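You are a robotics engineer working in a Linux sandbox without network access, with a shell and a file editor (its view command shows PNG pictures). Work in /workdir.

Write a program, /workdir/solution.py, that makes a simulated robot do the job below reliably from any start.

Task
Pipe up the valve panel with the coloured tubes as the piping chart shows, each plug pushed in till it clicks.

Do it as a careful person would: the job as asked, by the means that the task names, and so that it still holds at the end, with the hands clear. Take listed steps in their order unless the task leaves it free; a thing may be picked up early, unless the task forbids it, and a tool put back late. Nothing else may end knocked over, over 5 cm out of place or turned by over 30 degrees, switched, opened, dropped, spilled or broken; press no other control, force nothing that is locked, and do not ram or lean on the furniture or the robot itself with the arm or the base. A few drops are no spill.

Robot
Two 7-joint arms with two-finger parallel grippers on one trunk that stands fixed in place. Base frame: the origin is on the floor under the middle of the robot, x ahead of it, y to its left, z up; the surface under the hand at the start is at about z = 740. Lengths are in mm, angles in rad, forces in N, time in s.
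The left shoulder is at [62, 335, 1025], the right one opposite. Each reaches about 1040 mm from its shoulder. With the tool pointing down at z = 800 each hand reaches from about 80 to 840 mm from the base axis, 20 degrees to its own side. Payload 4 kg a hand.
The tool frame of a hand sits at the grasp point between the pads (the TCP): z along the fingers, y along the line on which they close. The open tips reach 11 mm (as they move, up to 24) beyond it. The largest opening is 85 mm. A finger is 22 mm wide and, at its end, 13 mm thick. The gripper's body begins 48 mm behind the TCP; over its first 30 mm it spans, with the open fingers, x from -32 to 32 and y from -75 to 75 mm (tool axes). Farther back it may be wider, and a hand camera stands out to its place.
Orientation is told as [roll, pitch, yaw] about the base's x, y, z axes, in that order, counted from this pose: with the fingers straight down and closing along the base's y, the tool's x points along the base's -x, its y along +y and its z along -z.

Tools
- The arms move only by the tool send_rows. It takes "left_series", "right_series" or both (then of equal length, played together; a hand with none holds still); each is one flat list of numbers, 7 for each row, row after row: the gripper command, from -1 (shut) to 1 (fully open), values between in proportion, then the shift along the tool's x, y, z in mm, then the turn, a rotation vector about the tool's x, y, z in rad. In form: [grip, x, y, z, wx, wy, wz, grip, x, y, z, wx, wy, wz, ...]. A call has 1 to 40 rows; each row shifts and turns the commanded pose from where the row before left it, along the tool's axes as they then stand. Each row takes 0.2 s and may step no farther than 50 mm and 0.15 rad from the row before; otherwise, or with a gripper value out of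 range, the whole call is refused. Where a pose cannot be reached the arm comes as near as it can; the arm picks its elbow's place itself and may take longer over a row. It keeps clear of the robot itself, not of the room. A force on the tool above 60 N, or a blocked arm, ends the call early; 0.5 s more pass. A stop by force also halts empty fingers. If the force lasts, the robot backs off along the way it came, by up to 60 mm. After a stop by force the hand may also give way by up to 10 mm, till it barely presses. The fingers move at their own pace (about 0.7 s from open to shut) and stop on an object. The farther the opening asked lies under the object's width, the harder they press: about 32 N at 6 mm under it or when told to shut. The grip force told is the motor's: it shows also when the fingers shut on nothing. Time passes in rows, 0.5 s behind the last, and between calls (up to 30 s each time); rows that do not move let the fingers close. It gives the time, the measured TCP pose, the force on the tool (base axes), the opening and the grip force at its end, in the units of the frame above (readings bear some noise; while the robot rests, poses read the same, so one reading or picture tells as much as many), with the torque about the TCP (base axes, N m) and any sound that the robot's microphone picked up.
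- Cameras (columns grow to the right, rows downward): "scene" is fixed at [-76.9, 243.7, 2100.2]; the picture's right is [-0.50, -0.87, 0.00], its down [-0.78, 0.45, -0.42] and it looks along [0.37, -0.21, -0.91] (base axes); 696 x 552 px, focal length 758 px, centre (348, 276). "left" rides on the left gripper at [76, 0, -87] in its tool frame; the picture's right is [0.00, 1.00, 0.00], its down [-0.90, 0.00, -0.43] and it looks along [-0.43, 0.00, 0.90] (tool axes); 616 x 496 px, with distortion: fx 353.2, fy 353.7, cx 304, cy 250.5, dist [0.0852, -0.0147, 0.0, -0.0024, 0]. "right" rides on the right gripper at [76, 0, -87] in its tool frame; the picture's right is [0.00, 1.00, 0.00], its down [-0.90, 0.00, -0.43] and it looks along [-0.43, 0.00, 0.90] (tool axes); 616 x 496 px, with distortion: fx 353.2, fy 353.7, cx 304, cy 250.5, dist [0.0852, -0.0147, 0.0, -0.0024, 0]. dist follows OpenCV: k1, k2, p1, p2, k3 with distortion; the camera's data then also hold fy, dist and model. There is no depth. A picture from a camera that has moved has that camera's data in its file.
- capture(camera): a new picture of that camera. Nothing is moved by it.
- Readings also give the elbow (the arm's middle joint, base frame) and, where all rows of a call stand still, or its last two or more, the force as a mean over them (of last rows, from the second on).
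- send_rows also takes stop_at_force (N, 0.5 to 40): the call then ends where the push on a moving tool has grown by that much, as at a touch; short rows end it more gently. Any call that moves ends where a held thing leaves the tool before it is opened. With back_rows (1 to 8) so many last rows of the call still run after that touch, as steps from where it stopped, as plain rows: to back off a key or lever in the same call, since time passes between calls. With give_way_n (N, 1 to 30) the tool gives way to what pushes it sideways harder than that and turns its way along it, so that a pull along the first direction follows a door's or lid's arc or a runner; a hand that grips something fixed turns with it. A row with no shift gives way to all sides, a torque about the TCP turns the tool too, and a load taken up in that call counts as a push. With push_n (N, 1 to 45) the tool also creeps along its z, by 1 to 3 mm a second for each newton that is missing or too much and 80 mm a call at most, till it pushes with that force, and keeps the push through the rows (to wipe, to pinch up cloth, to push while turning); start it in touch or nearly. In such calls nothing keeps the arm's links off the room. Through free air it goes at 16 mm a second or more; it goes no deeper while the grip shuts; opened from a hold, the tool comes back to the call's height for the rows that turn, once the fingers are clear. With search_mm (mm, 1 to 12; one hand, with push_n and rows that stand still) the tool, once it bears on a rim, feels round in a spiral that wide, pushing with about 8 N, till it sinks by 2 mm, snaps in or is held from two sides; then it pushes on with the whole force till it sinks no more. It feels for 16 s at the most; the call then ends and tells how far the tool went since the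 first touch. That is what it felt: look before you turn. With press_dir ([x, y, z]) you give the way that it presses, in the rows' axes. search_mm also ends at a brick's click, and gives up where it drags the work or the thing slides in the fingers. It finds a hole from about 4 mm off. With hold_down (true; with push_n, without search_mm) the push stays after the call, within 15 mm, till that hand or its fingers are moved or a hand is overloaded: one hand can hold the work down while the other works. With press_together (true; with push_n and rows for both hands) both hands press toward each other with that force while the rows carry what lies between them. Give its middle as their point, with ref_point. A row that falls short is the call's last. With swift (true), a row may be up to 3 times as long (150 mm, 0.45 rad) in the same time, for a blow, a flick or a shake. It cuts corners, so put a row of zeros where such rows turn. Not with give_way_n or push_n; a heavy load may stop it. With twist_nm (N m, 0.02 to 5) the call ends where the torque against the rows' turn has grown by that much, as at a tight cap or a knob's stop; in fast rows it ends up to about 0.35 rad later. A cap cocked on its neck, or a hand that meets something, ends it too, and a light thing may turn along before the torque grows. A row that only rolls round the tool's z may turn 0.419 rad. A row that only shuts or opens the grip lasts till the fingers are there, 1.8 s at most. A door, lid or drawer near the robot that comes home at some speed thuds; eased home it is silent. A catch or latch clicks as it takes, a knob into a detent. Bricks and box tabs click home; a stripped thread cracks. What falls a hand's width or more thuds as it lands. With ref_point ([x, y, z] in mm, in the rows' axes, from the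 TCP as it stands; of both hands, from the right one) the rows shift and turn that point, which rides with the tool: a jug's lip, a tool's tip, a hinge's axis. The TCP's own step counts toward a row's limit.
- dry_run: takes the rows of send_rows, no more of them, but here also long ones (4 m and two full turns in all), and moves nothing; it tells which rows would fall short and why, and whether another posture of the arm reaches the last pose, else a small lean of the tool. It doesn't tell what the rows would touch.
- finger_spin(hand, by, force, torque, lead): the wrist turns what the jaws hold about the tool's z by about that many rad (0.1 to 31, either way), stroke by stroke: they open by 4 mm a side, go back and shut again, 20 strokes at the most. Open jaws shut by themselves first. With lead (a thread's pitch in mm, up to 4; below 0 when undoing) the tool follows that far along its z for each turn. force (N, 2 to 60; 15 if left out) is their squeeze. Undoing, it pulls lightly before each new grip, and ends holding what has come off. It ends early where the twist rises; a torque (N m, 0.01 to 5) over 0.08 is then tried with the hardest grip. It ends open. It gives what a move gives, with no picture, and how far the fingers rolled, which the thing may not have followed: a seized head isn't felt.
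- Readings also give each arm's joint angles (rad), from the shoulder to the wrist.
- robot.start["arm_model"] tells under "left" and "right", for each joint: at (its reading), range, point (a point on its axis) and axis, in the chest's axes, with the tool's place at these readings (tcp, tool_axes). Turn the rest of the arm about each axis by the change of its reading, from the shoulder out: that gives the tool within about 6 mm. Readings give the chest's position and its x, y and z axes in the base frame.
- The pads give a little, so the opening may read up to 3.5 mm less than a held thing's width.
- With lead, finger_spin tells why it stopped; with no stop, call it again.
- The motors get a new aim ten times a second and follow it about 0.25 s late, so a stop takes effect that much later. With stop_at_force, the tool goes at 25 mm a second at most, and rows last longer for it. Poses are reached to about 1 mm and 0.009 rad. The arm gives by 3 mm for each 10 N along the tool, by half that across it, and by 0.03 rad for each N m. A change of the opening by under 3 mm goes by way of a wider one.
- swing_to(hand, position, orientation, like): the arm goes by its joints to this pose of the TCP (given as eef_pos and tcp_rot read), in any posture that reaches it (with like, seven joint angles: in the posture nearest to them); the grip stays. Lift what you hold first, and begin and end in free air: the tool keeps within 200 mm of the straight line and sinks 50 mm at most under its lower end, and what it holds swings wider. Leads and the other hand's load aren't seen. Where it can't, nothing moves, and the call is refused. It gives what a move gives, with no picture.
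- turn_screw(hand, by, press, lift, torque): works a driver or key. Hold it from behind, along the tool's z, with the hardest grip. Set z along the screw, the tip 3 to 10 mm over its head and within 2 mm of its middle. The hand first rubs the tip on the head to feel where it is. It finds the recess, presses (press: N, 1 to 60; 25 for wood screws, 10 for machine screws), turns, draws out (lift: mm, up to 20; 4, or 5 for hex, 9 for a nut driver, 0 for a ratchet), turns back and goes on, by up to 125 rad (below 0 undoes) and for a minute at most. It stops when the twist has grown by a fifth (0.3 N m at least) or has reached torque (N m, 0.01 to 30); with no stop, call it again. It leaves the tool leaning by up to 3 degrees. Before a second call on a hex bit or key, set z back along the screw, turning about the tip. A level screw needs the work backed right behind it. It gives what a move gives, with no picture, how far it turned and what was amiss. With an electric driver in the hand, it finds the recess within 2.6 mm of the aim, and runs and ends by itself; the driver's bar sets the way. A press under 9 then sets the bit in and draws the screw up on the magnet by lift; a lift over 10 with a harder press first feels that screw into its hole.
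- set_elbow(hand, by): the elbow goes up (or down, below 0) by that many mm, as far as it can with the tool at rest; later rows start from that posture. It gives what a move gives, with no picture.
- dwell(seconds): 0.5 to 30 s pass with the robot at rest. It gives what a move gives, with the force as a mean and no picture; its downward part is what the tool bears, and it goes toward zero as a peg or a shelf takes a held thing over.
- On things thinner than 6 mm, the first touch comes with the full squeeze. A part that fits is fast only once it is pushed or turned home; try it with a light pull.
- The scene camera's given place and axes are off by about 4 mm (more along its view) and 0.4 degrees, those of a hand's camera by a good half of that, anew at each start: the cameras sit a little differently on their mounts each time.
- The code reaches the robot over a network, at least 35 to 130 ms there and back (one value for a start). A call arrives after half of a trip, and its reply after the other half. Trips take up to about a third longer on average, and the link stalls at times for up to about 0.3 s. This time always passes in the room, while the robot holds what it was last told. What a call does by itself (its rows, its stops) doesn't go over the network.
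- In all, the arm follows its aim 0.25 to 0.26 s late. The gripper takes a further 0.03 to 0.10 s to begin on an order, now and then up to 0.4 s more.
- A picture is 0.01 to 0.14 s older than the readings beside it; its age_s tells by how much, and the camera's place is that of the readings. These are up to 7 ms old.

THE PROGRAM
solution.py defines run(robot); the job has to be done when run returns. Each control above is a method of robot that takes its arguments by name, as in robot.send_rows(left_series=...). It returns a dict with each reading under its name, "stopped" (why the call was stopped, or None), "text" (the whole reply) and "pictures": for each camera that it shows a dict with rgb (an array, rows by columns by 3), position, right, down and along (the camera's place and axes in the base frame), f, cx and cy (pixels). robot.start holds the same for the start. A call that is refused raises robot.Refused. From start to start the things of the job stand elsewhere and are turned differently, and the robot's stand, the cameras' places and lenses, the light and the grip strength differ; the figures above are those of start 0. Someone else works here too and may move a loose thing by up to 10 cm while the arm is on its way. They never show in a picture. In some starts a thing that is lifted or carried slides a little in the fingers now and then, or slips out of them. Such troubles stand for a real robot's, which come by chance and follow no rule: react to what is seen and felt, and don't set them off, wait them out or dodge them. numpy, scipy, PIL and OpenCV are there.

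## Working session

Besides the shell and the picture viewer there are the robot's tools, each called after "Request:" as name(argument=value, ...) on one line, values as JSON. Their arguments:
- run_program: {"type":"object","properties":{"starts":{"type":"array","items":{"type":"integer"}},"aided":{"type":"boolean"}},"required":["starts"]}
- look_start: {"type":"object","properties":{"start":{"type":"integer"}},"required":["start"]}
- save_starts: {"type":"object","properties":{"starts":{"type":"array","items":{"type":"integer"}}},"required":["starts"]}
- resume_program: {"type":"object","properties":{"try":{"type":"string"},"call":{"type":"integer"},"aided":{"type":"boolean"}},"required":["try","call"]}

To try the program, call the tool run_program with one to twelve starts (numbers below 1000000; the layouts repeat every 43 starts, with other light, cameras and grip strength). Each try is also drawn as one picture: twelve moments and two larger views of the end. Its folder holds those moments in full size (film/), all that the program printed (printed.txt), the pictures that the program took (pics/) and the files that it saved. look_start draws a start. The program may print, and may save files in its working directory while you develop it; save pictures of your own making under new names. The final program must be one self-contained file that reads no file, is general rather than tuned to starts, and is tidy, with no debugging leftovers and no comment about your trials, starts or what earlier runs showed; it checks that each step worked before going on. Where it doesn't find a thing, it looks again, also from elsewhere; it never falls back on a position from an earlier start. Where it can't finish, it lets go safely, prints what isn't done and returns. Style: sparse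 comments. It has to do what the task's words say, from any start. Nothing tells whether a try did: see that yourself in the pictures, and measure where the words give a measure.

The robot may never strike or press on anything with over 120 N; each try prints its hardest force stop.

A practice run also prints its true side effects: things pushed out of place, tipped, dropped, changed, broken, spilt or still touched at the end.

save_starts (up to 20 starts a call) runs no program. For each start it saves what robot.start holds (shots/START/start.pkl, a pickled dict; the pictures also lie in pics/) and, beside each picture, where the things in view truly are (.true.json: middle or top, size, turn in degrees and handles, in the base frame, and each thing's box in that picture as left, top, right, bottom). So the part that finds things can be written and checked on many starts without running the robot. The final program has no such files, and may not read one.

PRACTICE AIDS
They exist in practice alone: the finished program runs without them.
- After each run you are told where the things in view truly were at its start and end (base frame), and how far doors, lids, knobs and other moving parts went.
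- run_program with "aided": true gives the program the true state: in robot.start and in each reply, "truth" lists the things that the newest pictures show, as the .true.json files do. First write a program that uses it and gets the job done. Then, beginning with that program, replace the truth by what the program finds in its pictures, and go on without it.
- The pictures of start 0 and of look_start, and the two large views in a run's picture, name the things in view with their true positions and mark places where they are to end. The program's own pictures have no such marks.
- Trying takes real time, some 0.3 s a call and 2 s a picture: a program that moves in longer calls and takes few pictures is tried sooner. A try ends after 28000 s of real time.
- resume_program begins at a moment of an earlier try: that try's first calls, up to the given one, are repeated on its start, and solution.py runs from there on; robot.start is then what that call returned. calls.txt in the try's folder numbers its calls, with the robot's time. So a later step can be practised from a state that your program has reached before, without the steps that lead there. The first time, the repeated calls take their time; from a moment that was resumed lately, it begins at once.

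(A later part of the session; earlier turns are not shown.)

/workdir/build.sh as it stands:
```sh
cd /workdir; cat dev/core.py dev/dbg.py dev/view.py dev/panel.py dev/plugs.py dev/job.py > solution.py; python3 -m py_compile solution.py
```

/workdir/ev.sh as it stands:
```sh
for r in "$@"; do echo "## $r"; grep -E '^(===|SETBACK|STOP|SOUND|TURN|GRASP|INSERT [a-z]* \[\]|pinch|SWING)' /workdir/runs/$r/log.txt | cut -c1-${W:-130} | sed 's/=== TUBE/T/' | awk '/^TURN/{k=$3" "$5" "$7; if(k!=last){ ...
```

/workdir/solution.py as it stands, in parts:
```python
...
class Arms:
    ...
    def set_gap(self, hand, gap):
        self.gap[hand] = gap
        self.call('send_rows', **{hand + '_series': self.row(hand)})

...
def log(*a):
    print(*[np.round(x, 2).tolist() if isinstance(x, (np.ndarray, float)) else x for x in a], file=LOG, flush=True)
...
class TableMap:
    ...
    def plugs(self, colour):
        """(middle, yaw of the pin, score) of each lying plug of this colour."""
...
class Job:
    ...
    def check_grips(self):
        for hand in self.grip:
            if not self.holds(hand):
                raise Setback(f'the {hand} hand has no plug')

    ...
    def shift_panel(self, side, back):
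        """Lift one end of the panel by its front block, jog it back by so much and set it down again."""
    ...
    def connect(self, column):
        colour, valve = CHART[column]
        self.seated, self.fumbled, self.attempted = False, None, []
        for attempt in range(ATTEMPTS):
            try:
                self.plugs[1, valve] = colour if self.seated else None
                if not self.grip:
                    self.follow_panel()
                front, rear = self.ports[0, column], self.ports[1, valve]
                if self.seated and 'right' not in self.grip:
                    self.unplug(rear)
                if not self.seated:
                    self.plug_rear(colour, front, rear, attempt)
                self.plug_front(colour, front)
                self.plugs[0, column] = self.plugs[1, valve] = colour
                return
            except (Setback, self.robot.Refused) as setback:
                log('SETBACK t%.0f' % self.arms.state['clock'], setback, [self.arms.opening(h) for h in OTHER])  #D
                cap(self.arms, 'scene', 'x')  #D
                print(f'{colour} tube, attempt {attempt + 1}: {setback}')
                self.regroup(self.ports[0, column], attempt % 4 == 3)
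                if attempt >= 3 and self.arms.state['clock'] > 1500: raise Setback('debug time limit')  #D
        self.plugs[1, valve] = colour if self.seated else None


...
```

```bash
cd /workdir; sh ev.sh 042_start26; grep -E '^(plugs|gauge|hanging|close)' runs/042_start26/log.txt | cut -c1-200
```

```text
## 042_start26
| T 3 blue t756 | 
SWING t756 left [1.271, 0.442, 0.466, 1.583, 2.251, -0.546, -2.185]
SWING t757 left [1.272, 0.442, 0.466, 1.583, 2.251, -0.546, -2.185]
SETBACK t779 the tube cannot be held out [23.7, 24.0]
| T 5 red t922 | 
pinch left [398.64, -118.06, 746.5] 3.1 shift [-49.57, -6.53, 0.0]
pinch right [348.64, -116.06, 746.5] 4.5 shift [18.25, 244.47, 0.0]
INSERT left []
INSERT left []
SETBACK t1131 the plug sits askew in the hand [15.2, 12.9]
TURN tilt 51 az 95 yaw -90: -75=2.1 -50=1.5 -25=1.4 0=0.9 25=9.5
TURN tilt 53 az 95 yaw -90: -75=2.1 -50=1.5 -25=1.4 0=0.9 25=9.5
GRASP tilt 52 twist 52 off 0
| T 4 blue t1309 | 
plugs [0.0, 0.0, 304, -222, 264] [0.0, 0.5, 381, 113, 88] [0.02, 3.7, 404, -174, 284] [0.17, 0.0, 330, 66, 80]
close [304.51, -218.39, 746.5] -95.3 [0.92, 0.74] cost 0.0 
hanging [408.17, 68.79, 840.62] tilt 2 [0.81, 0.81] [0.08, 0.6] 
hanging [408.15, 69.06, 840.22] tilt 2 [0.8, 0.83] [0.08, 0.68] 
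hanging [408.2, 69.06, 840.33] tilt 2 [0.8, 0.83] [0.07, 0.67] 
hanging [408.48, 69.04, 839.77] tilt 3 [0.78, 0.83, 0.84] [0.06, 0.69, 0.75] 
gauge tip [1.71, -1.46, 13.71] grip [0.62, 0.6, 28.24] turn 5 [[-0.3, 0.8, 1], [-2.7, 2.1, 1]] [0.78, 0.83, 0.0, 0.77] 
gauge tip [-0.44, -0.37, 9.23] grip [0.1, -0.16, 27.31] turn 4 [[-0.2, -1.9, 1], [-2.8, 2.2, 1]] [0.8, 0.87, 0.0, 0.73] 
gauge tip [-1.29, 0.52, 12.97] grip [5.53, -0.61, 25.28] turn 3 [[-0.7, -0.4, 1], [-0.5, -0.4, 1]] [0.86, 0.77, 0.46, 0.58] 
plugs
plugs [inf, 0.2, 458, -338, 284]
plugs [0.09, 2.2, 338, -67, 104] [inf, 0.2, 456, -327, 300]
plugs [0.0, 0.2, 404, -104, 276] [0.1, 2.4, 357, 178, 100]
close [402.94, -105.3, 746.5] -84.3 [0.95, 0.81] cost 0.0 
hanging [406.6, 46.15, 839.73] tilt 3 [0.87, 0.84] [0.16, 0.64] 
hanging [406.33, 47.32, 839.47] tilt 3 [0.82, 0.92] [0.1, 0.72] 
hanging [406.34, 47.28, 839.4] tilt 3 [0.82, 0.92] [0.1, 0.71] 
hanging [406.4, 47.1, 838.92] tilt 2 [0.82, 0.91, 0.83] [0.1, 0.71, 0.77] 
gauge tip [1.56, -8.39, 17.09] grip [-1.96, 0.46, 26.34] turn -21 [[-0.5, 1.2, 1], [-2.0, 0.4, 1]] [0.65, 0.71, 0.0, 0.0] 
gauge tip [-0.01, 10.26, 10.34] grip [-1.78, 0.2, 26.23] turn 3 [[-0.6, -2.1, 1], [-1.7, -0.6, 7]] [0.71, 0.83, 0.0, 0.59] 
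gauge tip [0.18, -8.07, 9.51] grip [-2.75, 1.29, 26.93] turn -13 [[0.5, 3.1, 1], [-0.9, -0.5, 7]] [0.55, 0.83, 0.0, 0.0] 
gauge tip [-0.45, 5.24, 11.69] grip [1.89, 2.25, 26.6] turn 2 [[0.5, -0.2, 1], [-1.6, 0.2, 1]] [0.62, 0.82, 0.0, 0.56] 
gauge tip [0.77, -0.01, 9.03] grip [2.41, 1.03, 26.8] turn -7 [[-0.5, 1.5, 1], [-1.6, 0.6, 1]] [0.58, 0.75, 0.0, 0.57] 
gauge tip [1.94, -8.18, -4.58] grip [0.01, 1.56, 25.81] turn -38 [[0.4, 1.3, 1], [0.6, 2.5, 1]] [0.7, 0.0, 0.0, 0.0] 
plugs [0.0, 0.9, 402, -61, 348] [inf, 0.2, 445, -172, 84]
close [402.59, -58.93, 746.5] -13.39 [0.95, 0.78] cost 0.0 
hanging [453.9, 115.82, 868.06] tilt 51 [0.95, 0.88] [0.77, 0.8] 
hanging [408.62, 73.53, 845.79] tilt 52 [0.94, 0.92] [0.69, 0.76] 
hanging [408.34, 75.14, 846.21] tilt 53 [0.94, 0.92] [0.72, 0.77] 
hanging [408.46, 74.68, 845.61] tilt 52 [0.94, 0.93] [0.72, 0.78] 
hanging [408.46, 74.7, 845.56] tilt 52 [0.94, 0.93] [0.73, 0.79] 
hanging [408.42, 75.04, 845.44] tilt 52 [0.94, 0.92, 0.92] [0.74, 0.77, 0.77] 
gauge tip [0.92, 0.76, 12.73] grip [3.31, 1.23, 28.66] turn -1 [[0.5, 1.5, 1], [-3.3, 1.7, 1]] [0.63, 0.85, 0.0, 0.48] 
gauge tip [-0.39, 0.99, 13.82] grip [5.5, 0.9, 24.18] turn 2 [[-2.3, -0.0, 1], [-0.7, 0.2, 1]] [0.9, 0.84, 0.71, 0.65] 
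plugs [0.0, 0.0, 354, 53, 268]
close [354.03, 52.72, 746.5] -94.72 [0.91, 0.71] cost 0.0 
hanging [410.1, 47.16, 837.3] tilt 2 [0.81, 0.78] [0.02, 0.62] 
hanging [409.79, 48.79, 837.95] tilt 1 [0.81, 0.85] [0.05, 0.69] 
hanging [409.75, 48.76, 838.02] tilt 1 [0.81, 0.85] [0.05, 0.69] 
hanging [409.61, 48.31, 837.9] tilt 1 [0.81, 0.84, 0.81] [0.04, 0.69, 0.76] 
gauge tip [-0.24, 0.49, 11.04] grip [0.68, -1.19, 27.26] turn 1 [[0.1, -0.9, 1], [-2.1, 0.6, 1]] [0.78, 0.79, 0.0, 0.73] 
gauge tip [0.79, -0.84, 14.57] grip [3.49, 1.32, 26.22] turn 0 [[0.6, -0.8, 1], [0.6, -1.8, 1]] [0.83, 0.78, 0.32, 0.63] 
```

View /workdir/runs/042_start26/film.png

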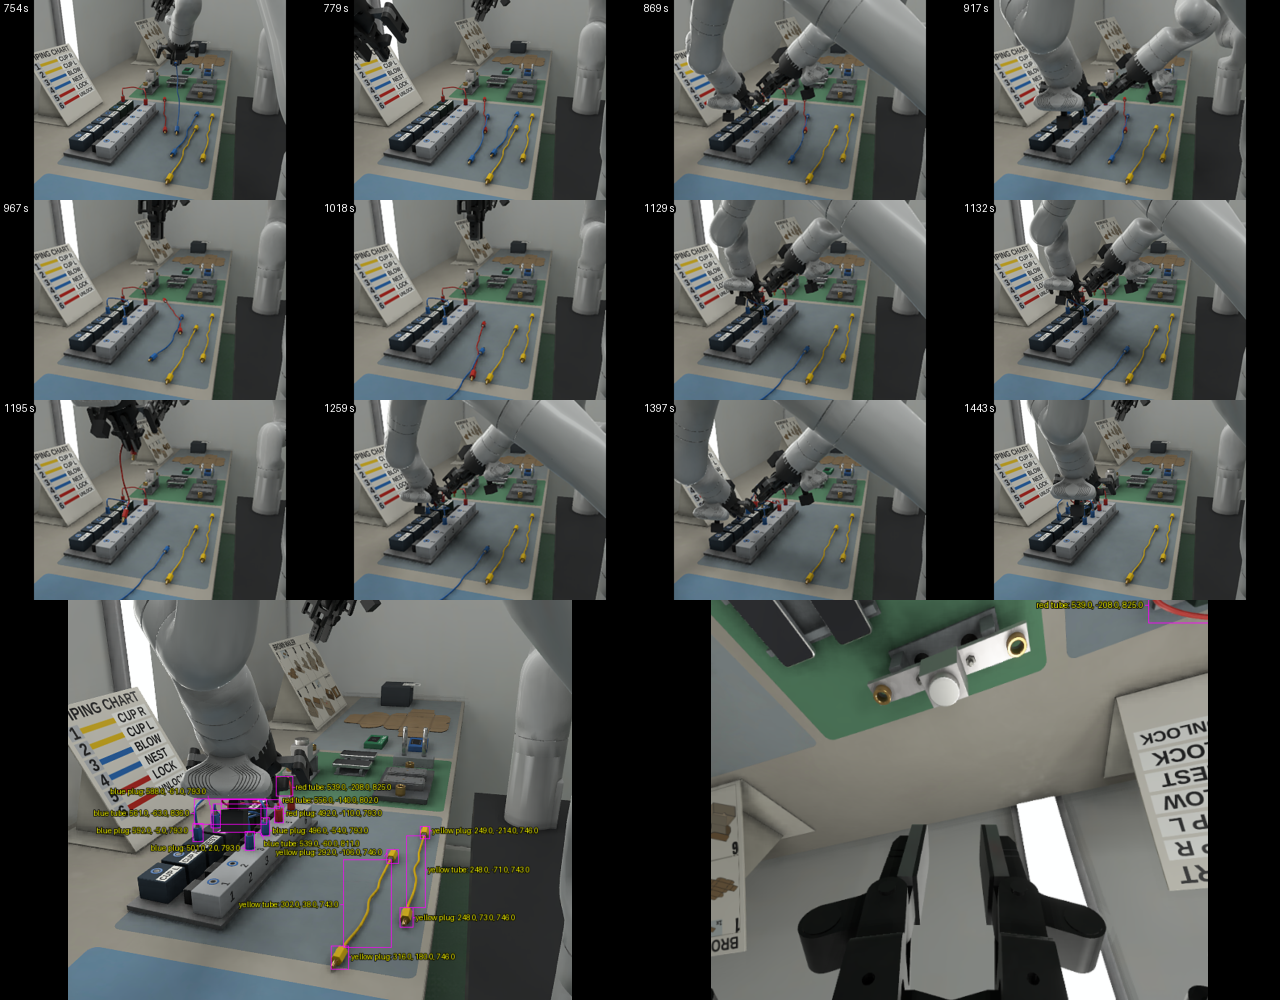

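```bash
cd /workdir && sh build.sh
```

```text
(no output)
```

Request:
run_program(starts=[26,69,56,54])

```text
start 26: the program ran to its end; ended at 948 s after 800 calls; force stops 0; side effects: none; picture: runs/043_start26/film.png
truly, at the start (base frame, mm): yellow tube middle [248.0, -71.0, 743.0]; yellow plug middle [248.0, 73.0, 746.0], turned -108.0 degrees; yellow plug middle [249.0, -214.0, 746.0], turned -121.0 degrees; yellow tube middle [304.0, 39.0, 743.0]; yellow plug middle [316.0, 182.0, 746.0], turned -112.0 degrees; yellow plug middle [292.0, -104.0, 746.0], turned -126.0 degrees; blue tube middle [373.0, -180.0, 743.0]; blue plug middle [347.0, -40.0, 746.0], turned 11.0 degrees; blue plug middle [417.0, -316.0, 746.0], turned -72.0 degrees; blue tube middle [316.0, -76.0, 743.0]; blue plug middle [331.0, 67.0, 746.0], turned -95.0 degrees; blue plug middle [305.0, -219.0, 746.0], turned -57.0 degrees; red tube middle [424.0, -199.0, 743.0]; red plug middle [387.0, -60.0, 746.0], turned -87.0 degrees; red plug middle [460.0, -338.0, 746.0], turned -107.0 degrees; red tube middle [377.0, -84.0, 744.0]
truly, at the end (base frame, mm): yellow tube middle [571.0, 48.0, 833.0]; yellow plug middle [601.0, 106.0, 793.0], turned -84.0 degrees; yellow plug middle [505.0, 57.0, 793.0], turned -98.0 degrees; yellow tube middle [550.0, 49.0, 818.0]; yellow plug middle [597.0, 50.0, 793.0], turned -85.0 degrees; yellow plug middle [509.0, 113.0, 793.0], turned -94.0 degrees; blue tube middle [561.0, -64.0, 836.0]; blue plug middle [496.0, -54.0, 793.0], turned 73.0 degrees; blue plug middle [593.0, -6.0, 793.0], turned 96.0 degrees; blue tube middle [541.0, -64.0, 823.0]; blue plug middle [501.0, 2.0, 793.0], turned 78.0 degrees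; blue plug middle [588.0, -62.0, 793.0], turned 95.0 degrees; red tube middle [543.0, -152.0, 825.0]; red plug middle [584.0, -117.0, 793.0], turned -83.0 degrees; red plug middle [492.0, -110.0, 793.0], turned -113.0 degrees; red tube middle [539.0, -208.0, 828.0]
all six tubes have clicked in at both ends

start 69: the program ran to its end; ended at 1036 s after 882 calls; force stops 0; side effects: none; picture: runs/043_start69/film.png
truly, at the start (base frame, mm): yellow tube middle [248.0, -71.0, 743.0]; yellow plug middle [248.0, 73.0, 746.0], turned -108.0 degrees; yellow plug middle [249.0, -214.0, 746.0], turned -121.0 degrees; yellow tube middle [304.0, 39.0, 743.0]; yellow plug middle [316.0, 182.0, 746.0], turned -112.0 degrees; yellow plug middle [292.0, -104.0, 746.0], turned -126.0 degrees; blue tube middle [373.0, -180.0, 743.0]; blue plug middle [347.0, -40.0, 746.0], turned 11.0 degrees; blue plug middle [417.0, -316.0, 746.0], turned -72.0 degrees; blue tube middle [316.0, -76.0, 743.0]; blue plug middle [331.0, 67.0, 746.0], turned -95.0 degrees; blue plug middle [305.0, -219.0, 746.0], turned -57.0 degrees; red tube middle [424.0, -199.0, 743.0]; red plug middle [387.0, -60.0, 746.0], turned -87.0 degrees; red plug middle [460.0, -338.0, 746.0], turned -107.0 degrees; red tube middle [377.0, -84.0, 744.0]
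truly, at the end (base frame, mm): yellow tube middle [549.0, 50.0, 816.0]; yellow plug middle [597.0, 50.0, 793.0], turned -86.0 degrees; yellow plug middle [509.0, 113.0, 793.0], turned -93.0 degrees; yellow tube middle [571.0, 48.0, 832.0]; yellow plug middle [601.0, 106.0, 793.0], turned -85.0 degrees; yellow plug middle [505.0, 57.0, 793.0], turned -98.0 degrees; blue tube middle [562.0, -64.0, 834.0]; blue plug middle [496.0, -54.0, 793.0], turned 73.0 degrees; blue plug middle [593.0, -6.0, 793.0], turned 95.0 degrees; blue tube middle [541.0, -63.0, 821.0]; blue plug middle [501.0, 1.0, 793.0], turned 78.0 degrees; blue plug middle [588.0, -62.0, 793.0], turned 95.0 degrees; red tube middle [543.0, -152.0, 825.0]; red plug middle [584.0, -117.0, 793.0], turned -83.0 degrees; red plug middle [492.0, -110.0, 793.0], turned -112.0 degrees; red tube middle [539.0, -208.0, 825.0]
yellow tube, attempt 1: the left hand has no plug
yellow tube, attempt 2: the right hand has no plug
all six tubes have clicked in at both ends

start 56: the program ran to its end; ended at 918 s after 756 calls; force stops 0; side effects: none; picture: runs/043_start56/film.png
truly, at the start (base frame, mm): yellow tube middle [265.0, -96.0, 743.0]; yellow plug middle [268.0, 47.0, 746.0], turned -72.0 degrees; yellow plug middle [281.0, -239.0, 746.0], turned -163.0 degrees; yellow tube middle [270.0, -2.0, 743.0]; yellow plug middle [238.0, 138.0, 746.0], turned -86.0 degrees; yellow plug middle [310.0, -140.0, 746.0], turned -169.0 degrees; blue tube middle [315.0, -141.0, 743.0]; blue plug middle [309.0, 3.0, 746.0], turned 121.0 degrees; blue plug middle [321.0, -284.0, 746.0], turned 33.0 degrees; blue tube middle [354.0, 28.0, 743.0]; blue plug middle [345.0, 171.0, 746.0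], turned 170.0 degrees; blue plug middle [363.0, -116.0, 746.0], turned 13.0 degrees; red tube middle [371.0, -121.0, 743.0]; red plug middle [372.0, 23.0, 746.0], turned 65.0 degrees; red plug middle [368.0, -264.0, 746.0], turned 118.0 degrees; red tube middle [407.0, -3.0, 743.0]
truly, at the end (base frame, mm): yellow tube middle [554.0, 36.0, 821.0]; yellow plug middle [509.0, 99.0, 793.0], turned 87.0 degrees; yellow plug middle [600.0, 40.0, 793.0], turned 97.0 degrees; yellow tube middle [573.0, 36.0, 834.0]; yellow plug middle [602.0, 96.0, 793.0], turned -81.0 degrees; yellow plug middle [507.0, 43.0, 793.0], turned -95.0 degrees; blue tube middle [568.0, -76.0, 837.0]; blue plug middle [503.0, -69.0, 793.0], turned 74.0 degrees; blue plug middle [598.0, -16.0, 793.0], turned 98.0 degrees; blue tube middle [548.0, -76.0, 822.0]; blue plug middle [596.0, -72.0, 793.0], turned -82.0 degrees; blue plug middle [505.0, -13.0, 793.0], turned -104.0 degrees; red tube middle [553.0, -165.0, 830.0]; red plug middle [501.0, -125.0, 793.0], turned 69.0 degrees; red plug middle [594.0, -128.0, 793.0], turned 99.0 degrees; red tube middle [553.0, -221.0, 827.0]
all six tubes have clicked in at both ends

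start 54: the program ran to its end; ended at 921 s after 783 calls; force stops 0; side effects: none; picture: runs/043_start54/film.png
truly, at the start (base frame, mm): yellow tube middle [367.0, -49.0, 743.0]; yellow plug middle [363.0, 94.0, 746.0], turned -106.0 degrees; yellow plug middle [372.0, -193.0, 746.0], turned -119.0 degrees; yellow tube middle [400.0, 118.0, 743.0]; yellow plug middle [408.0, 261.0, 746.0], turned -111.0 degrees; yellow plug middle [392.0, -25.0, 746.0], turned -124.0 degrees; blue tube middle [434.0, -40.0, 743.0]; blue plug middle [428.0, 103.0, 746.0], turned -127.0 degrees; blue plug middle [439.0, -184.0, 746.0], turned -65.0 degrees; blue tube middle [476.0, 141.0, 743.0]; blue plug middle [500.0, 283.0, 746.0], turned -139.0 degrees; blue plug middle [453.0, 0.0, 746.0], turned -77.0 degrees; red tube middle [574.0, -134.0, 743.0]; red plug middle [574.0, 9.0, 746.0], turned 66.0 degrees; red plug middle [581.0, -278.0, 746.0], turned 159.0 degrees; red tube middle [548.0, -15.0, 743.0]
truly, at the end (base frame, mm): yellow tube middle [683.0, 68.0, 833.0]; yellow plug middle [710.0, 129.0, 793.0], turned -81.0 degrees; yellow plug middle [617.0, 74.0, 793.0], turned -99.0 degrees; yellow tube middle [662.0, 69.0, 819.0]; yellow plug middle [709.0, 73.0, 793.0], turned -81.0 degrees; yellow plug middle [618.0, 130.0, 793.0], turned -95.0 degrees; blue tube middle [681.0, -43.0, 837.0]; blue plug middle [616.0, -38.0, 793.0], turned 73.0 degrees; blue plug middle [709.0, 17.0, 793.0], turned 100.0 degrees; blue tube middle [660.0, -44.0, 822.0]; blue plug middle [708.0, -39.0, 793.0], turned -79.0 degrees; blue plug middle [616.0, 18.0, 793.0], turned -105.0 degrees; red tube middle [667.0, -189.0, 829.0]; red plug middle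 [614.0, -150.0, 793.0], turned 69.0 degrees; red plug middle [707.0, -151.0, 793.0], turned 100.0 degrees; red tube middle [668.0, -133.0, 831.0]
all six tubes have clicked in at both ends
```

```bash
cd /workdir; cp solution.py fallback_043.py; rm -rf dev_043; cp -r dev dev_043; sh ev.sh 043_start26 043_start69 043_start56 043_start54; cat > dev/inject.py <<'E'

import sys as _sys
# (tubes piped so far, caller, nth move of that caller): hands that lose their plug after that move
FAULTS = {(0, 'bring', 1): ['left'], (1, 'plug_front', 1): ['right'], (2, 'hand_over', 1): ['left'],
          (3, 'bring', 3): ['left'], (4, 'plug_front', 2): ['right'], (5, 'hand_over', 2): ['left']}
_seen = {}
_move = Job.move
def _faulty(self, step=36.0, **paths):
    _move(self, step, **paths)
    key = sum(p is not None for p in self.plugs[0]), _sys._getframe(1).f_code.co_name
    _seen[key] = _seen.get(key, 0) + 1
    for hand in FAULTS.get(key + (_seen[key],), []):
        log('SOUND INJECT', hand, key)
        self.arms.set_gap(hand, 30); self.arms.set_gap(hand, 0)
    self.check_grips()
Job.move = _faulty
_connect = Job.connect
def _shifted(self, column):
    if column == 3 and SHIFT:
        keep, self.survey = self.survey, lambda: None
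        self.shift_panel(1, 32)
        self.survey = keep
    _connect(self, column)
Job.connect = _shifted
SHIFT = True
E
sh build.sh; cat dev/inject.py >> solution.py; grep -n "debug time limit" solution.py; sed -i "s/self.arms.state\['clock'\] > 1500/self.arms.state['clock'] > 2600/" solution.py
```

```text
## 043_start26
| T 6 red t84 | T 5 red t210 | 
pinch right [396.21, -98.04, 746.5] 2.2 shift [-32.45, 198.36, 0.0]
| T 3 blue t399 | T 4 blue t531 | T 1 yellow t662 | T 2 yellow t795 | 
INSERT left []

## 043_start69
| T 6 red t83 | T 5 red t213 | 
pinch right [396.76, -97.67, 746.5] 3.3 shift [-32.45, 198.36, 0.0]
| T 3 blue t397 | T 4 blue t542 | T 1 yellow t677 | 
STOP t704 stopped in row 10 (left hand): the held thing left the tool; the commanded pose is now the measured one
SETBACK t704 the left hand has no plug [0.0, 24.0]
SWING unwind left [-0.639, 0.37, -0.171, 1.599, -0.684, 1.484, -1.107]
STOP t784 stopped in row 11 (right hand): the held thing left the tool; the commanded pose is now the measured one
SETBACK t784 the right hand has no plug [14.8, 0.0]
| T 2 yellow t898 | 
## 043_start56
| T 6 red t85 | 
INSERT right []
| T 5 red t228 | T 3 blue t363 | T 4 blue t494 | T 1 yellow t633 | T 2 yellow t780 | 
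## 043_start54
| T 6 red t82 | T 5 red t214 | 
pinch left [544.76, -117.59, 746.5] 2.8 shift [-49.57, -6.53, 0.0]
| T 3 blue t384 | T 4 blue t514 | T 1 yellow t649 | T 2 yellow t783 | 
1208:                if attempt >= 3 and self.arms.state['clock'] > 1500: raise Setback('debug time limit')  #D
```

Request:
run_program(starts=[65,70,71,73])

```text
start 65: the program ran to its end; ended at 2344 s after 2108 calls; force stops 0; side effects: none; picture: runs/044_start65/film.png
truly, at the start (base frame, mm): yellow tube middle [266.0, -54.0, 743.0]; yellow plug middle [264.0, 89.0, 746.0], turned -107.0 degrees; yellow plug middle [268.0, -198.0, 746.0], turned -120.0 degrees; yellow tube middle [279.0, 37.0, 743.0]; yellow plug middle [270.0, 180.0, 746.0], turned -104.0 degrees; yellow plug middle [289.0, -106.0, 746.0], turned -117.0 degrees; blue tube middle [300.0, -124.0, 743.0]; blue plug middle [332.0, 16.0, 746.0], turned -142.0 degrees; blue plug middle [269.0, -264.0, 746.0], turned -80.0 degrees; blue tube middle [357.0, 17.0, 743.0]; blue plug middle [372.0, 160.0, 746.0], turned -135.0 degrees; blue plug middle [342.0, -126.0, 746.0], turned -73.0 degrees; red tube middle [393.0, -79.0, 743.0]; red plug middle [398.0, 64.0, 746.0], turned -104.0 degrees; red plug middle [387.0, -223.0, 746.0], turned -124.0 degrees; red tube middle [425.0, -4.0, 743.0]
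truly, at the end (base frame, mm): yellow tube middle [568.0, 63.0, 820.0]; yellow plug middle [530.0, 128.0, 793.0], turned 24.0 degrees; yellow plug middle [619.0, 68.0, 793.0], turned 96.0 degrees; yellow tube middle [553.0, 116.0, 844.0]; yellow plug middle [528.0, 72.0, 793.0], turned 168.0 degrees; yellow plug middle [622.0, 124.0, 793.0], turned -18.0 degrees; blue tube middle [591.0, -31.0, 802.0]; blue plug middle [522.0, -40.0, 793.0], turned -167.0 degrees; blue plug middle [617.0, 12.0, 793.0], turned -143.0 degrees; blue tube middle [552.0, -40.0, 828.0]; blue plug middle [614.0, -44.0, 793.0], turned -172.0 degrees; blue plug middle [525.0, 16.0, 793.0], turned -161.0 degrees; red tube middle [574.0, -89.0, 829.0]; red plug middle [519.0, -96.0, 793.0], turned -59.0 degrees; red plug middle [611.0, -100.0, 793.0], turned -172.0 degrees; red tube middle [569.0, -192.0, 828.0]
red tube, attempt 1: the plug sits askew in the hand
red tube, attempt 1: the plug sits askew in the hand
red tube, attempt 2: the plug does not click in
red tube, attempt 3: a move did not get there
blue tube, attempt 1: the left hand has no plug
blue tube, attempt 1: the left hand has no plug
yellow tube, attempt 1: the right hand has no plug
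yellow tube, attempt 1: the left hand has no plug
yellow tube, attempt 2: the plug does not click in
all six tubes have clicked in at both ends

start 70: the program ran to its end; ended at 1645 s after 1552 calls; force stops 0; side effects: none; picture: runs/044_start70/film.png
truly, at the start (base frame, mm): yellow tube middle [328.0, -67.0, 743.0]; yellow plug middle [307.0, 74.0, 746.0], turned -88.0 degrees; yellow plug middle [347.0, -210.0, 746.0], turned -125.0 degrees; yellow tube middle [336.0, 72.0, 744.0]; yellow plug middle [357.0, 214.0, 746.0], turned 163.0 degrees; yellow plug middle [302.0, -67.0, 747.0], turned -108.0 degrees; blue tube middle [384.0, -66.0, 743.0]; blue plug middle [364.0, 76.0, 746.0], turned -121.0 degrees; blue plug middle [405.0, -208.0, 746.0], turned -59.0 degrees; blue tube middle [404.0, 105.0, 743.0]; blue plug middle [392.0, 248.0, 746.0], turned -124.0 degrees; blue plug middle [417.0, -38.0, 746.0], turned -62.0 degrees; red tube middle [446.0, -7.0, 743.0]; red plug middle [443.0, 137.0, 746.0], turned -101.0 degrees; red plug middle [449.0, -150.0, 746.0], turned -120.0 degrees; red tube middle [481.0, -16.0, 743.0]
truly, at the end (base frame, mm): yellow tube middle [602.0, 161.0, 810.0]; yellow plug middle [552.0, 143.0, 793.0], turned 94.0 degrees; yellow plug middle [641.0, 205.0, 793.0], turned 163.0 degrees; yellow tube middle [592.0, 140.0, 814.0]; yellow plug middle [645.0, 149.0, 793.0], turned -78.0 degrees; yellow plug middle [550.0, 199.0, 793.0], turned -148.0 degrees; blue tube middle [606.0, 30.0, 819.0]; blue plug middle [556.0, 87.0, 793.0], turned 89.0 degrees; blue plug middle [652.0, 37.0, 793.0], turned 104.0 degrees; blue tube middle [581.0, 80.0, 839.0]; blue plug middle [560.0, 31.0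, 793.0], turned 145.0 degrees; blue plug middle [648.0, 93.0, 793.0], turned -45.0 degrees; red tube middle [620.0, -57.0, 828.0]; red plug middle [563.0, -24.0, 793.0], turned 81.0 degrees; red plug middle [655.0, -19.0, 793.0], turned 100.0 degrees; red tube middle [604.0, -79.0, 868.0]
red tube, attempt 1: the left hand has no plug
red tube, attempt 1: the left hand has no plug
red tube, attempt 2: the right hand has no plug
red tube, attempt 3: the right hand has no plug
blue tube, attempt 1: the left hand has no plug
blue tube, attempt 1: the left hand has no plug
yellow tube, attempt 1: the right hand has no plug
yellow tube, attempt 1: the left hand has no plug
all six tubes have clicked in at both ends

start 71: the program ran to its end; ended at 1932 s after 1679 calls; force stops 0; side effects: none; picture: runs/044_start71/film.png
truly, at the start (base frame, mm): yellow tube middle [302.0, -148.0, 743.0]; yellow plug middle [292.0, -4.0, 746.0], turned -104.0 degrees; yellow plug middle [312.0, -291.0, 746.0], turned -117.0 degrees; yellow tube middle [330.0, 7.0, 743.0]; yellow plug middle [325.0, 150.0, 746.0], turned -106.0 degrees; yellow plug middle [335.0, -137.0, 746.0], turned -119.0 degrees; blue tube middle [377.0, -166.0, 743.0]; blue plug middle [361.0, -23.0, 746.0], turned -123.0 degrees; blue plug middle [392.0, -309.0, 746.0], turned -61.0 degrees; blue tube middle [429.0, 54.0, 743.0]; blue plug middle [447.0, 197.0, 746.0], turned 110.0 degrees; blue plug middle [411.0, -88.0, 746.0], turned 62.0 degrees; red tube middle [431.0, -160.0, 745.0]; red plug middle [402.0, -21.0, 747.0], turned -67.0 degrees; red plug middle [431.0, -303.0, 746.0], turned 3.0 degrees; red tube middle [453.0, -91.0, 743.0]
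truly, at the end (base frame, mm): yellow tube middle [617.0, -26.0, 814.0]; yellow plug middle [582.0, 40.0, 793.0], turned 73.0 degrees; yellow plug middle [665.0, -28.0, 793.0], turned 91.0 degrees; yellow tube middle [609.0, 4.0, 803.0]; yellow plug middle [673.0, 27.0, 793.0], turned 31.0 degrees; yellow plug middle [528.0, -7.0, 762.0], turned 51.0 degrees; blue tube middle [593.0, -79.0, 838.0]; blue plug middle [657.0, -84.0, 793.0], turned -177.0 degrees; blue plug middle [558.0, -127.0, 793.0], turned -86.0 degrees; blue tube middle [601.0, -138.0, 820.0]; blue plug middle [650.0, -139.0, 793.0], turned -87.0 degrees; blue plug middle [566.0, -71.0, 793.0], turned -114.0 degrees; red tube middle [609.0, -185.0, 797.0]; red plug middle [503.0, -181.0, 756.0], turned 23.0 degrees; red plug middle [642.0, -195.0, 793.0], turned -176.0 degrees; red tube middle [591.0, -283.0, 828.0]
red tube, attempt 1: a move did not get there
red tube, attempt 2: a move did not get there
red tube, attempt 3: a move did not get there
red tube, attempt 4: a move did not get there
red tube, attempt 1: a move did not get there
red tube, attempt 2: the right hand has no plug
red tube, attempt 3: the right hand has no plug
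red tube, attempt 4: a move did not get there
red tube, attempt 5: a move did not get there
red tube, attempt 6: a move did not get there
red tube, attempt 7: a move did not get there
red tube, attempt 8: a move did not get there
blue tube, attempt 1: the left hand has no plug
yellow tube, attempt 1: the left hand has no plug
yellow tube, attempt 1: the right hand has no plug
yellow tube, attempt 2: a move did not get there
yellow tube, attempt 3: a move did not get there
yellow tube, attempt 4: a move did not get there
yellow tube, attempt 5: a move did not get there
yellow tube, attempt 6: a move did not get there
yellow tube, attempt 7: a move did not get there
yellow tube, attempt 8: a move did not get there
not done: the tubes of ports 2, 5

start 73: the program ran to its end; ended at 2192 s after 2037 calls; force stops 0; side effects: none; picture: runs/044_start73/film.png
truly, at the start (base frame, mm): yellow tube middle [309.0, -53.0, 743.0]; yellow plug middle [300.0, 90.0, 746.0], turned -77.0 degrees; yellow plug middle [321.0, -196.0, 746.0], turned -141.0 degrees; yellow tube middle [362.0, 165.0, 743.0]; yellow plug middle [391.0, 306.0, 746.0], turned -114.0 degrees; yellow plug middle [335.0, 24.0, 746.0], turned -117.0 degrees; blue tube middle [356.0, 30.0, 745.0]; blue plug middle [375.0, 171.0, 746.0], turned -16.0 degrees; blue plug middle [364.0, -113.0, 746.0], turned -168.0 degrees; blue tube middle [366.0, 73.0, 743.0]; blue plug middle [405.0, 211.0, 746.0], turned 25.0 degrees; blue plug middle [321.0, -64.0, 746.0], turned -8.0 degrees; red tube middle [450.0, 20.0, 743.0]; red plug middle [440.0, 163.0, 746.0], turned -179.0 degrees; red plug middle [450.0, -124.0, 746.0], turned 172.0 degrees; red tube middle [464.0, 118.0, 743.0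]
truly, at the end (base frame, mm): yellow tube middle [611.0, 102.0, 822.0]; yellow plug middle [663.0, 102.0, 793.0], turned -88.0 degrees; yellow plug middle [580.0, 170.0, 793.0], turned -149.0 degrees; yellow tube middle [446.0, 73.0, 761.0]; yellow plug middle [453.0, 20.0, 746.0], turned 33.0 degrees; yellow plug middle [425.0, 165.0, 747.0], turned -68.0 degrees; blue tube middle [596.0, 12.0, 829.0]; blue plug middle [648.0, -9.0, 793.0], turned -143.0 degrees; blue plug middle [564.0, 60.0, 793.0], turned -107.0 degrees; blue tube middle [628.0, 7.0, 804.0]; blue plug middle [655.0, 47.0, 793.0], turned 32.0 degrees; blue plug middle [556.0, 4.0, 793.0], turned 12.0 degrees; red tube middle [589.0, -152.0, 825.0]; red plug middle [632.0, -120.0, 793.0], turned -86.0 degrees; red plug middle [541.0, -107.0, 793.0], turned -119.0 degrees; red tube middle [585.0, -90.0, 808.0]
red tube, attempt 1: the left hand has no plug
red tube, attempt 1: the plug sits askew in the hand
red tube, attempt 2: the right hand has no plug
red tube, attempt 3: the right hand has no plug
red tube, attempt 4: the right hand has no plug
red tube, attempt 5: the right hand has no plug
blue tube, attempt 1: the left hand has no plug
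blue tube, attempt 1: the left hand has no plug
yellow tube, attempt 1: the right hand has no plug
yellow tube, attempt 1: the left hand has no plug
yellow tube, attempt 2: no plug hangs still under the hand
yellow tube, attempt 3: no plug hangs still under the hand
yellow tube, attempt 4: no plug hangs still under the hand
yellow tube, attempt 5: the right hand has no plug
yellow tube, attempt 6: the right hand has no plug
yellow tube, attempt 7: the right hand has no plug
yellow tube, attempt 8: the right hand has no plug
not done: the tubes of ports 2
```

```bash
cd /workdir && cp fallback_043.py solution.py; W=150 sh ev.sh 044_start65 044_start70 044_start71 044_start73; grep -h FOLLOW runs/044_start71/log.txt | cut -c1-14 | tr '\n' ' '
```

```text
## 044_start65
| T 6 red t85 | 
SOUND INJECT left (0, 'bring')
INSERT left []
INSERT left []
INSERT left []
INSERT left []
SETBACK t229 the plug sits askew in the hand [12.8, 12.9]
pinch left [420.34, 100.09, 746.5] 2.1 shift [-100.0, 0.0, 0.0]
| T 5 red t448 | 
TURN tilt 58 az -28 yaw -80: -75=1.6 -50=1.6 -25=1.7 0=1.8 25=2.5
TURN tilt 57 az -100 yaw -155: 0=9.0 25=1.6 50=1.7 75=2.3 100=9.6
TURN tilt 56 az -101 yaw -130: -25=9.5 0=1.0 25=1.5 50=1.7 75=2.3
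GRASP tilt 57 twist 57 off 2
SETBACK t584 the plug sits askew in the hand [12.9, 14.5]
SWING unwind left [-0.656, 0.374, -0.195, 1.595, -0.677, 1.48, -1.108]
TURN tilt 58 az 73 yaw -90: -75=2.6 -50=2.1 -25=1.6 0=1.0 25=1.5
TURN tilt 58 az 74 yaw -90: -75=2.6 -50=2.1 -25=1.6 0=1.1 25=1.5
GRASP tilt 58 twist 60 off 0
INSERT left []
INSERT left []
INSERT left []
INSERT left []
INSERT left []
INSERT left []
SETBACK t795 the plug does not click in [12.7, 14.8]
TURN tilt 78 az 126 yaw -80: -75=2.4 -50=2.3 -25=9.5 0=9.0 25=9.5
TURN tilt 78 az 77 yaw -130: -25=2.3 0=1.7 25=9.5 50=9.5 75=9.6
GRASP tilt 78 twist 95 off 0
SETBACK t908 a move did not get there [12.9, 14.8]
TURN tilt 77 az 150 yaw -90: -75=2.1 -50=9.5 -25=9.5 0=9.0 25=9.5
TURN tilt 78 az 76 yaw -165: 0=1.5 25=9.5 50=9.5 75=9.6 100=9.6
GRASP tilt 78 twist 88 off 0
SOUND INJECT right (1, 'plug_front')
SWING unwind right [-0.356, 0.047, -0.22, 1.799, 0.129, 0.869, 2.869]
| T 3 blue t1065 | 
SOUND INJECT left (2, 'hand_over')
SOUND t1104 heard: thud, thud
SETBACK t1105 the left hand has no plug [0.0, 85.0]
| T 4 blue t1269 | 
SWING unwind left [-0.674, 0.37, -0.22, 1.6, -0.672, 1.468, -1.115]
SOUND JOG 32 [-7.45, 6.11, -18.56] [22.91, 155.48, 80.9] 44.4 [0.05, 0.17, -1.96]
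SOUND LOWER [-12.68, 9.76, -0.76] [24.67, 157.32, 57.3]
SOUND MOVED [568.91, -13.64, -0.05]
SOUND INJECT left (3, 'bring')
SETBACK t1417 the left hand has no plug [0.0, 13.5]
SWING unwind right [-0.492, 0.058, -0.372, 1.791, 0.155, 0.88, 2.843]
TURN tilt 51 az 81 yaw -90: -75=2.3 -50=1.8 -25=1.4 0=0.9 25=1.3
TURN tilt 54 az 82 yaw -90: -75=2.3 -50=1.7 -25=1.5 0=0.9 25=1.4
GRASP tilt 49 twist 51 off 1
| T 1 yellow t1600 | 
SOUND INJECT right (4, 'plug_front')
SOUND t1706 heard: thud
SETBACK t1707 the right hand has no plug [24.6, 0.0]
SOUND t1740 heard: pop
TURN tilt 39 az -22 yaw -90: -75=1.3 -50=1.4 -25=1.5 0=1.5 25=1.9
TURN tilt 40 az -96 yaw -165: 0=0.9 25=1.3 50=1.5 75=2.0 100=9.6
GRASP tilt 40 twist 50 off 0
| T 2 yellow t1874 | 
SOUND INJECT left (5, 'hand_over')
SOUND t1931 heard: thud, thud
SETBACK t1932 the left hand has no plug [0.1, 85.1]
TURN tilt 51 az 178 yaw -90: -75=1.4 -50=9.5 -25=9.5 0=9.0 25=9.5
TURN tilt 48 az 112 yaw -165: 0=0.8 25=9.5 50=9.5 75=9.6 100=9.6
GRASP tilt 48 twist 48 off 1
INSERT right []
INSERT right []
INSERT right []
INSERT right []
INSERT right []
INSERT right []
SETBACK t2178 the plug does not click in [24.6, 13.3]
SOUND t2219 heard: pop
TURN tilt 28 az 117 yaw -80: -75=1.3 -50=1.0 -25=0.9 0=0.5 25=0.9
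GRASP tilt 32 twist 33 off 1

## 044_start70
| T 6 red t81 | 
STOP t104 stopped in row 9 (left hand): the held thing left the tool; the commanded pose is now the measured one
SETBACK t104 the left hand has no plug [0.0, 24.3]
SOUND INJECT left (0, 'bring')
| T 5 red t256 | 
STOP t283 stopped in row 17 (left hand): the held thing left the tool; the commanded pose is now the measured one
SOUND t283 heard: thud
SETBACK t283 the left hand has no plug [0.0, 24.0]
SOUND INJECT right (1, 'plug_front')
SETBACK t397 the right hand has no plug [24.2, 6.6]
SOUND t403 heard: thud
SOUND t428 heard: pop
TURN tilt 37 az -8 yaw -80: -75=1.2 -50=1.1 -25=1.3 0=1.2 25=2.1
TURN tilt 35 az -60 yaw -130: -25=1.1 0=0.6 25=1.2 50=1.5 75=2.2
GRASP tilt 34 twist 35 off 2
SETBACK t528 the right hand has no plug [23.7, 2.7]
SOUND t559 heard: pop
TURN tilt 26 az 18 yaw -90: -75=1.0 -50=1.0 -25=1.4 0=1.4 25=0.9
TURN tilt 25 az 41 yaw -65: -100=1.0 -75=1.1 -50=1.2 -25=1.8 0=0.4
GRASP tilt 26 twist 26 off 0
| T 3 blue t673 | 
SOUND INJECT left (2, 'hand_over')
SOUND t710 heard: thud
SETBACK t712 the left hand has no plug [0.2, 85.1]
| T 4 blue t867 | 
STOP t883 stopped in row 5 (left hand): the held thing left the tool; the commanded pose is now the measured one
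SOUND JOG 32 [0.28, 0.4, -0.36] [31.68, 149.15, 83.4] 0.0 [0.02, -0.01, -0.02]
SOUND LOWER [0.28, 0.4, -0.36] [31.68, 149.15, 83.4]
TURN tilt 47 az -182 yaw -80: -75=1.4 -50=9.5 -25=9.5 0=9.0 25=9.5
TURN tilt 47 az 103 yaw -155: 0=0.8 25=9.5 50=9.5 75=9.6 100=9.6
GRASP tilt 48 twist 48 off 0
SOUND INJECT left (3, 'bring')
SETBACK t980 the left hand has no plug [3.0, 13.0]
SWING unwind left [-0.665, 0.372, -0.211, 1.595, -0.672, 1.475, -1.115]
SWING unwind right [-0.553, 0.061, -0.431, 1.787, 0.152, 0.881, 2.85]
pinch left [494.66, 15.78, 746.5] 1.2 shift [-77.78, 205.06, 0.0]
TURN tilt 53 az 124 yaw -90: -75=1.6 -50=1.4 -25=1.4 0=9.0 25=9.5
TURN tilt 49 az 98 yaw -115: -50=1.5 -25=1.3 0=0.9 25=9.5 50=9.5
GRASP tilt 49 twist 50 off 1
| T 1 yellow t1210 | 
SOUND INJECT right (4, 'plug_front')
SOUND t1309 heard: thud
SETBACK t1310 the right hand has no plug [23.3, 0.0]
SOUND t1342 heard: pop
TURN tilt 41 az -29 yaw -90: -75=1.3 -50=1.4 -25=1.5 0=1.2 25=9.5
GRASP tilt 41 twist 84 off 1
| T 2 yellow t1449 | 
SOUND INJECT left (5, 'hand_over')
SOUND t1491 heard: thud
SETBACK t1492 the left hand has no plug [0.2, 84.7]
TURN tilt 44 az 34 yaw -90: -75=1.8 -50=2.2 -25=1.9 0=0.9 25=1.3
GRASP tilt 43 twist 53 off 1

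## 044_start71
| T 6 red t84 | 
SOUND INJECT left (0, 'bring')
INSERT left []
SETBACK t197 a move did not get there [13.2, 13.2]
SOUND t199 heard: thud
GRASP tilt 14 twist 16 off 6
SETBACK t266 a move did not get there [13.2, 13.1]
GRASP tilt 17 twist 41 off 36
SETBACK t349 a move did not get there [13.2, 13.2]
GRASP tilt 16 twist 15 off 1
SETBACK t424 a move did not get there [13.2, 13.1]
SWING unwind left [-0.641, 0.374, -0.175, 1.593, -0.682, 1.487, -1.107]
| T 5 red t597 | 
GRASP tilt 16 twist 16 off 1
INSERT left []
SETBACK t713 a move did not get there [13.1, 12.8]
TURN tilt 67 az -172 yaw -90: -75=9.6 -50=9.5 -25=9.5 0=9.0 25=9.5 -75=9.6 -50=9.5 -25=9.5 0=9.0 25=9.5
GRASP tilt 69 twist 0 off 69
SETBACK t776 the right hand has no plug [13.1, 0.2]
STOP t782 stopped in row 11 (right hand): the arm was blocked (hand on the other arm); the commanded pose is now the measured one
SWING t782 right [0.895, 0.412, -0.463, 1.682, 0.956, 1.114, 1.178]
TURN tilt 68 az -162 yaw -81: -75=9.6 -50=9.5 -25=9.5 0=9.0 25=9.5 -75=9.6 -50=9.5 -25=9.5 0=9.0 25=9.5
GRASP tilt 69 twist 0 off 69
SOUND INJECT right (1, 'plug_front')
SETBACK t874 the right hand has no plug [24.0, 0.0]
SETBACK t896 a move did not get there [24.0, 23.9]
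SETBACK t916 a move did not get there [29.9, 23.9]
SETBACK t936 a move did not get there [29.9, 23.9]
SETBACK t956 a move did not get there [29.9, 23.9]
SETBACK t976 a move did not get there [29.9, 23.9]
| T 3 blue t989 | T 4 blue t1141 | 
SOUND JOG 32 [-4.56, 3.63, -18.99] [24.73, 155.96, 76.4] 45.3 [-0.06, 0.06, -1.45]
SOUND LOWER [-12.44, 9.03, -2.93] [25.2, 159.98, 57.9]
SOUND MOVED [608.27, -105.32, -0.14]
SOUND INJECT left (2, 'hand_over')
SOUND t1253 heard: thud, thud
SETBACK t1254 the left hand has no plug [0.1, 85.1]
TURN tilt 47 az 150 yaw -90: -50=1.3 -25=9.5 0=9.0 25=9.5
TURN tilt 44 az 102 yaw -140: 0=0.8 25=9.5 50=9.5 75=9.6
GRASP tilt 46 twist 46 off 1
| T 1 yellow t1418 | 
SOUND INJECT left (3, 'bring')
SETBACK t1487 the left hand has no plug [0.1, 13.2]
| T 2 yellow t1650 | 
TURN tilt 47 az 86 yaw -80: -75=2.1 -50=1.6 -25=1.4 0=0.8 25=1.3
TURN tilt 48 az 86 yaw -80: -75=2.1 -50=1.8 -25=1.4 0=0.8 25=1.3
GRASP tilt 47 twist 48 off 0
SOUND INJECT right (4, 'plug_front')
SETBACK t1772 the right hand has no plug [23.8, 0.1]
SETBACK t1793 a move did not get there [23.8, 23.8]
SETBACK t1813 a move did not get there [29.5, 23.8]
SETBACK t1833 a move did not get there [29.5, 23.8]
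SETBACK t1853 a move did not get there [29.5, 23.8]
SETBACK t1873 a move did not get there [29.5, 23.8]
SETBACK t1893 a move did not get there [29.5, 23.8]
SETBACK t1914 a move did not get there [29.5, 23.8]

## 044_start73
| T 6 red t83 | 
SOUND INJECT left (0, 'bring')
SETBACK t147 the left hand has no plug [6.5, 13.2]
SWING unwind right [-0.522, 0.059, -0.4, 1.787, 0.154, 0.881, 2.845]
| T 5 red t304 | 
TURN tilt 55 az 83 yaw -80: -75=2.3 -50=1.9 -25=1.7 0=1.0 25=9.5 -75=2.3 -50=1.9 -25=1.7 0=1.0 25=9.5
GRASP tilt 54 twist 56 off 1
SETBACK t390 the plug sits askew in the hand [13.3, 14.7]
SWING unwind right [-0.466, 0.052, -0.339, 1.792, 0.143, 0.874, 2.854]
pinch right [405.28, -59.37, 746.5] 2.9 shift [-66.22, 201.28, 0.0]
TURN tilt 90 az 86 yaw -90: -75=9.6 -50=2.4 -25=2.3 0=9.0 25=9.5
TURN tilt 90 az 62 yaw -115: -50=9.5 -25=2.4 0=1.8 25=9.5 50=9.5
GRASP tilt 91 twist 104 off 1
SETBACK t560 the right hand has no plug [14.9, 0.2]
SWING unwind right [-0.401, 0.051, -0.276, 1.796, 0.147, 0.873, 2.852]
TURN tilt 77 az 92 yaw -80: -75=9.6 -50=2.5 -25=2.1 0=9.0 25=9.5
TURN tilt 77 az 66 yaw -104: -50=9.5 -25=2.4 0=1.6 25=9.5 50=9.5
GRASP tilt 76 twist 94 off 0
SETBACK t618 the right hand has no plug [14.9, 0.0]
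SWING unwind right [-0.384, 0.052, -0.257, 1.792, 0.141, 0.876, 2.855]
TURN tilt 72 az 74 yaw -90: -75=9.6 -50=9.5 -25=2.0 0=1.4 25=9.5 -75=9.6 -50=9.5 -25=2.0 0=1.5 25=9.5
GRASP tilt 72 twist 83 off 1
SETBACK t675 the right hand has no plug [14.9, 0.0]
TURN tilt 84 az -76 yaw -80: -75=9.6 -50=9.5 -25=9.5 0=1.9 25=2.5
TURN tilt 82 az -76 yaw -80: -75=9.6 -50=9.5 -25=2.1 0=1.7 25=2.5
GRASP tilt 83 twist 99 off 0
INSERT left []
SOUND INJECT right (1, 'plug_front')
SOUND t850 heard: thud
SETBACK t851 the right hand has no plug [23.8, 0.0]
SOUND t883 heard: pop
TURN tilt 63 az -63 yaw -90: -75=9.6 -50=1.6 -25=1.6 0=1.2 25=1.9 -75=9.6 -50=1.6 -25=1.6 0=1.2 25=1.9
GRASP tilt 62 twist 68 off 0
| T 3 blue t1009 | 
SOUND INJECT left (2, 'hand_over')
SOUND t1051 heard: thud, thud
SETBACK t1052 the left hand has no plug [0.1, 84.9]
TURN tilt 41 az 168 yaw -90: -75=1.3 -50=1.2 -25=9.5 0=9.0 25=9.5
TURN tilt 42 az 119 yaw -140: -25=1.2 0=0.7 25=9.5 50=9.5 75=9.6
GRASP tilt 42 twist 42 off 1
| T 4 blue t1215 | 
SWING unwind left [-0.646, 0.367, -0.183, 1.599, -0.682, 1.478, -1.103]
SOUND JOG 32 [-3.2, 6.04, -18.3] [25.15, 154.36, 85.2] 45.7 [0.01, 0.14, -0.99]
SOUND LOWER [-10.06, 9.98, -2.82] [23.75, 158.19, 62.4]
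SOUND MOVED [606.81, 26.43, -0.14]
SOUND INJECT left (3, 'bring')
SETBACK t1351 the left hand has no plug [0.1, 13.0]
TURN tilt 52 az 83 yaw -90: -75=9.6 -50=1.9 -25=1.4 0=0.9 25=1.4
TURN tilt 55 az 85 yaw -90: -75=9.6 -50=1.9 -25=1.4 0=1.0 25=9.5
GRASP tilt 53 twist 52 off 0
| T 1 yellow t1519 | 
SOUND INJECT right (4, 'plug_front')
SOUND t1616 heard: thud
SETBACK t1618 the right hand has no plug [24.0, 0.0]
SOUND t1649 heard: pop
TURN tilt 39 az -21 yaw -90: -50=1.4 -25=1.5 0=1.5 25=9.5
TURN tilt 39 az -70 yaw -140: 0=0.9 25=1.5 50=2.0 75=9.6
GRASP tilt 39 twist 49 off 1
| T 2 yellow t1771 | 
SOUND INJECT left (5, 'hand_over')
SOUND t1814 heard: thud
SETBACK t1815 the left hand has no plug [0.1, 85.0]
SETBACK t1886 no plug hangs still under the hand [15.0, 85.0]
SETBACK t1920 no plug hangs still under the hand [15.0, 85.0]
SETBACK t1955 no plug hangs still under the hand [15.0, 85.0]
TURN tilt 75 az -171 yaw -80: -75=9.6 -50=9.5 -25=9.5 0=9.0 25=9.5
GRASP tilt 73 twist 0 off 73
SETBACK t2043 the right hand has no plug [14.9, 0.0]
TURN tilt 79 az 179 yaw -90: -50=9.5 -25=9.5 0=9.0 25=9.5
GRASP tilt 79 twist 0 off 79
SETBACK t2085 the right hand has no plug [14.9, 0.0]
TURN tilt 81 az -138 yaw -80: -75=9.6 -50=9.5 -25=9.5 0=9.0 25=9.5
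GRASP tilt 81 twist 0 off 81
SETBACK t2122 the right hand has no plug [14.9, 0.1]
TURN tilt 81 az -146 yaw -90: -50=9.5 -25=9.5 0=9.0 25=9.5
GRASP tilt 78 twist 0 off 78
SETBACK t2162 the right hand has no plug [14.9, 0.2]

FOLLOW 12 12 [ FOLLOW 12 12 [ FOLLOW 10 10 [ FOLLOW 9 9 [No FOLLOW 8 9 [No FOLLOW 9 9 [No FOLLOW 8 9 [No FOLLOW 9 9 [No FOLLOW 9 9 [No FOLLOW 1 7 [No FOLLOW 7 7 [No FOLLOW 5 5 [No FOLLOW 5 5 [No FOLLOW 3 3 ['y FOLLOW 2 2 ['y FOLLOW 2 2 ['y FOLLOW 2 2 ['y FOLLOW 2 2 ['y FOLLOW 2 2 ['y FOLLOW 2 2 ['y FOLLOW 2 2 ['y 
```

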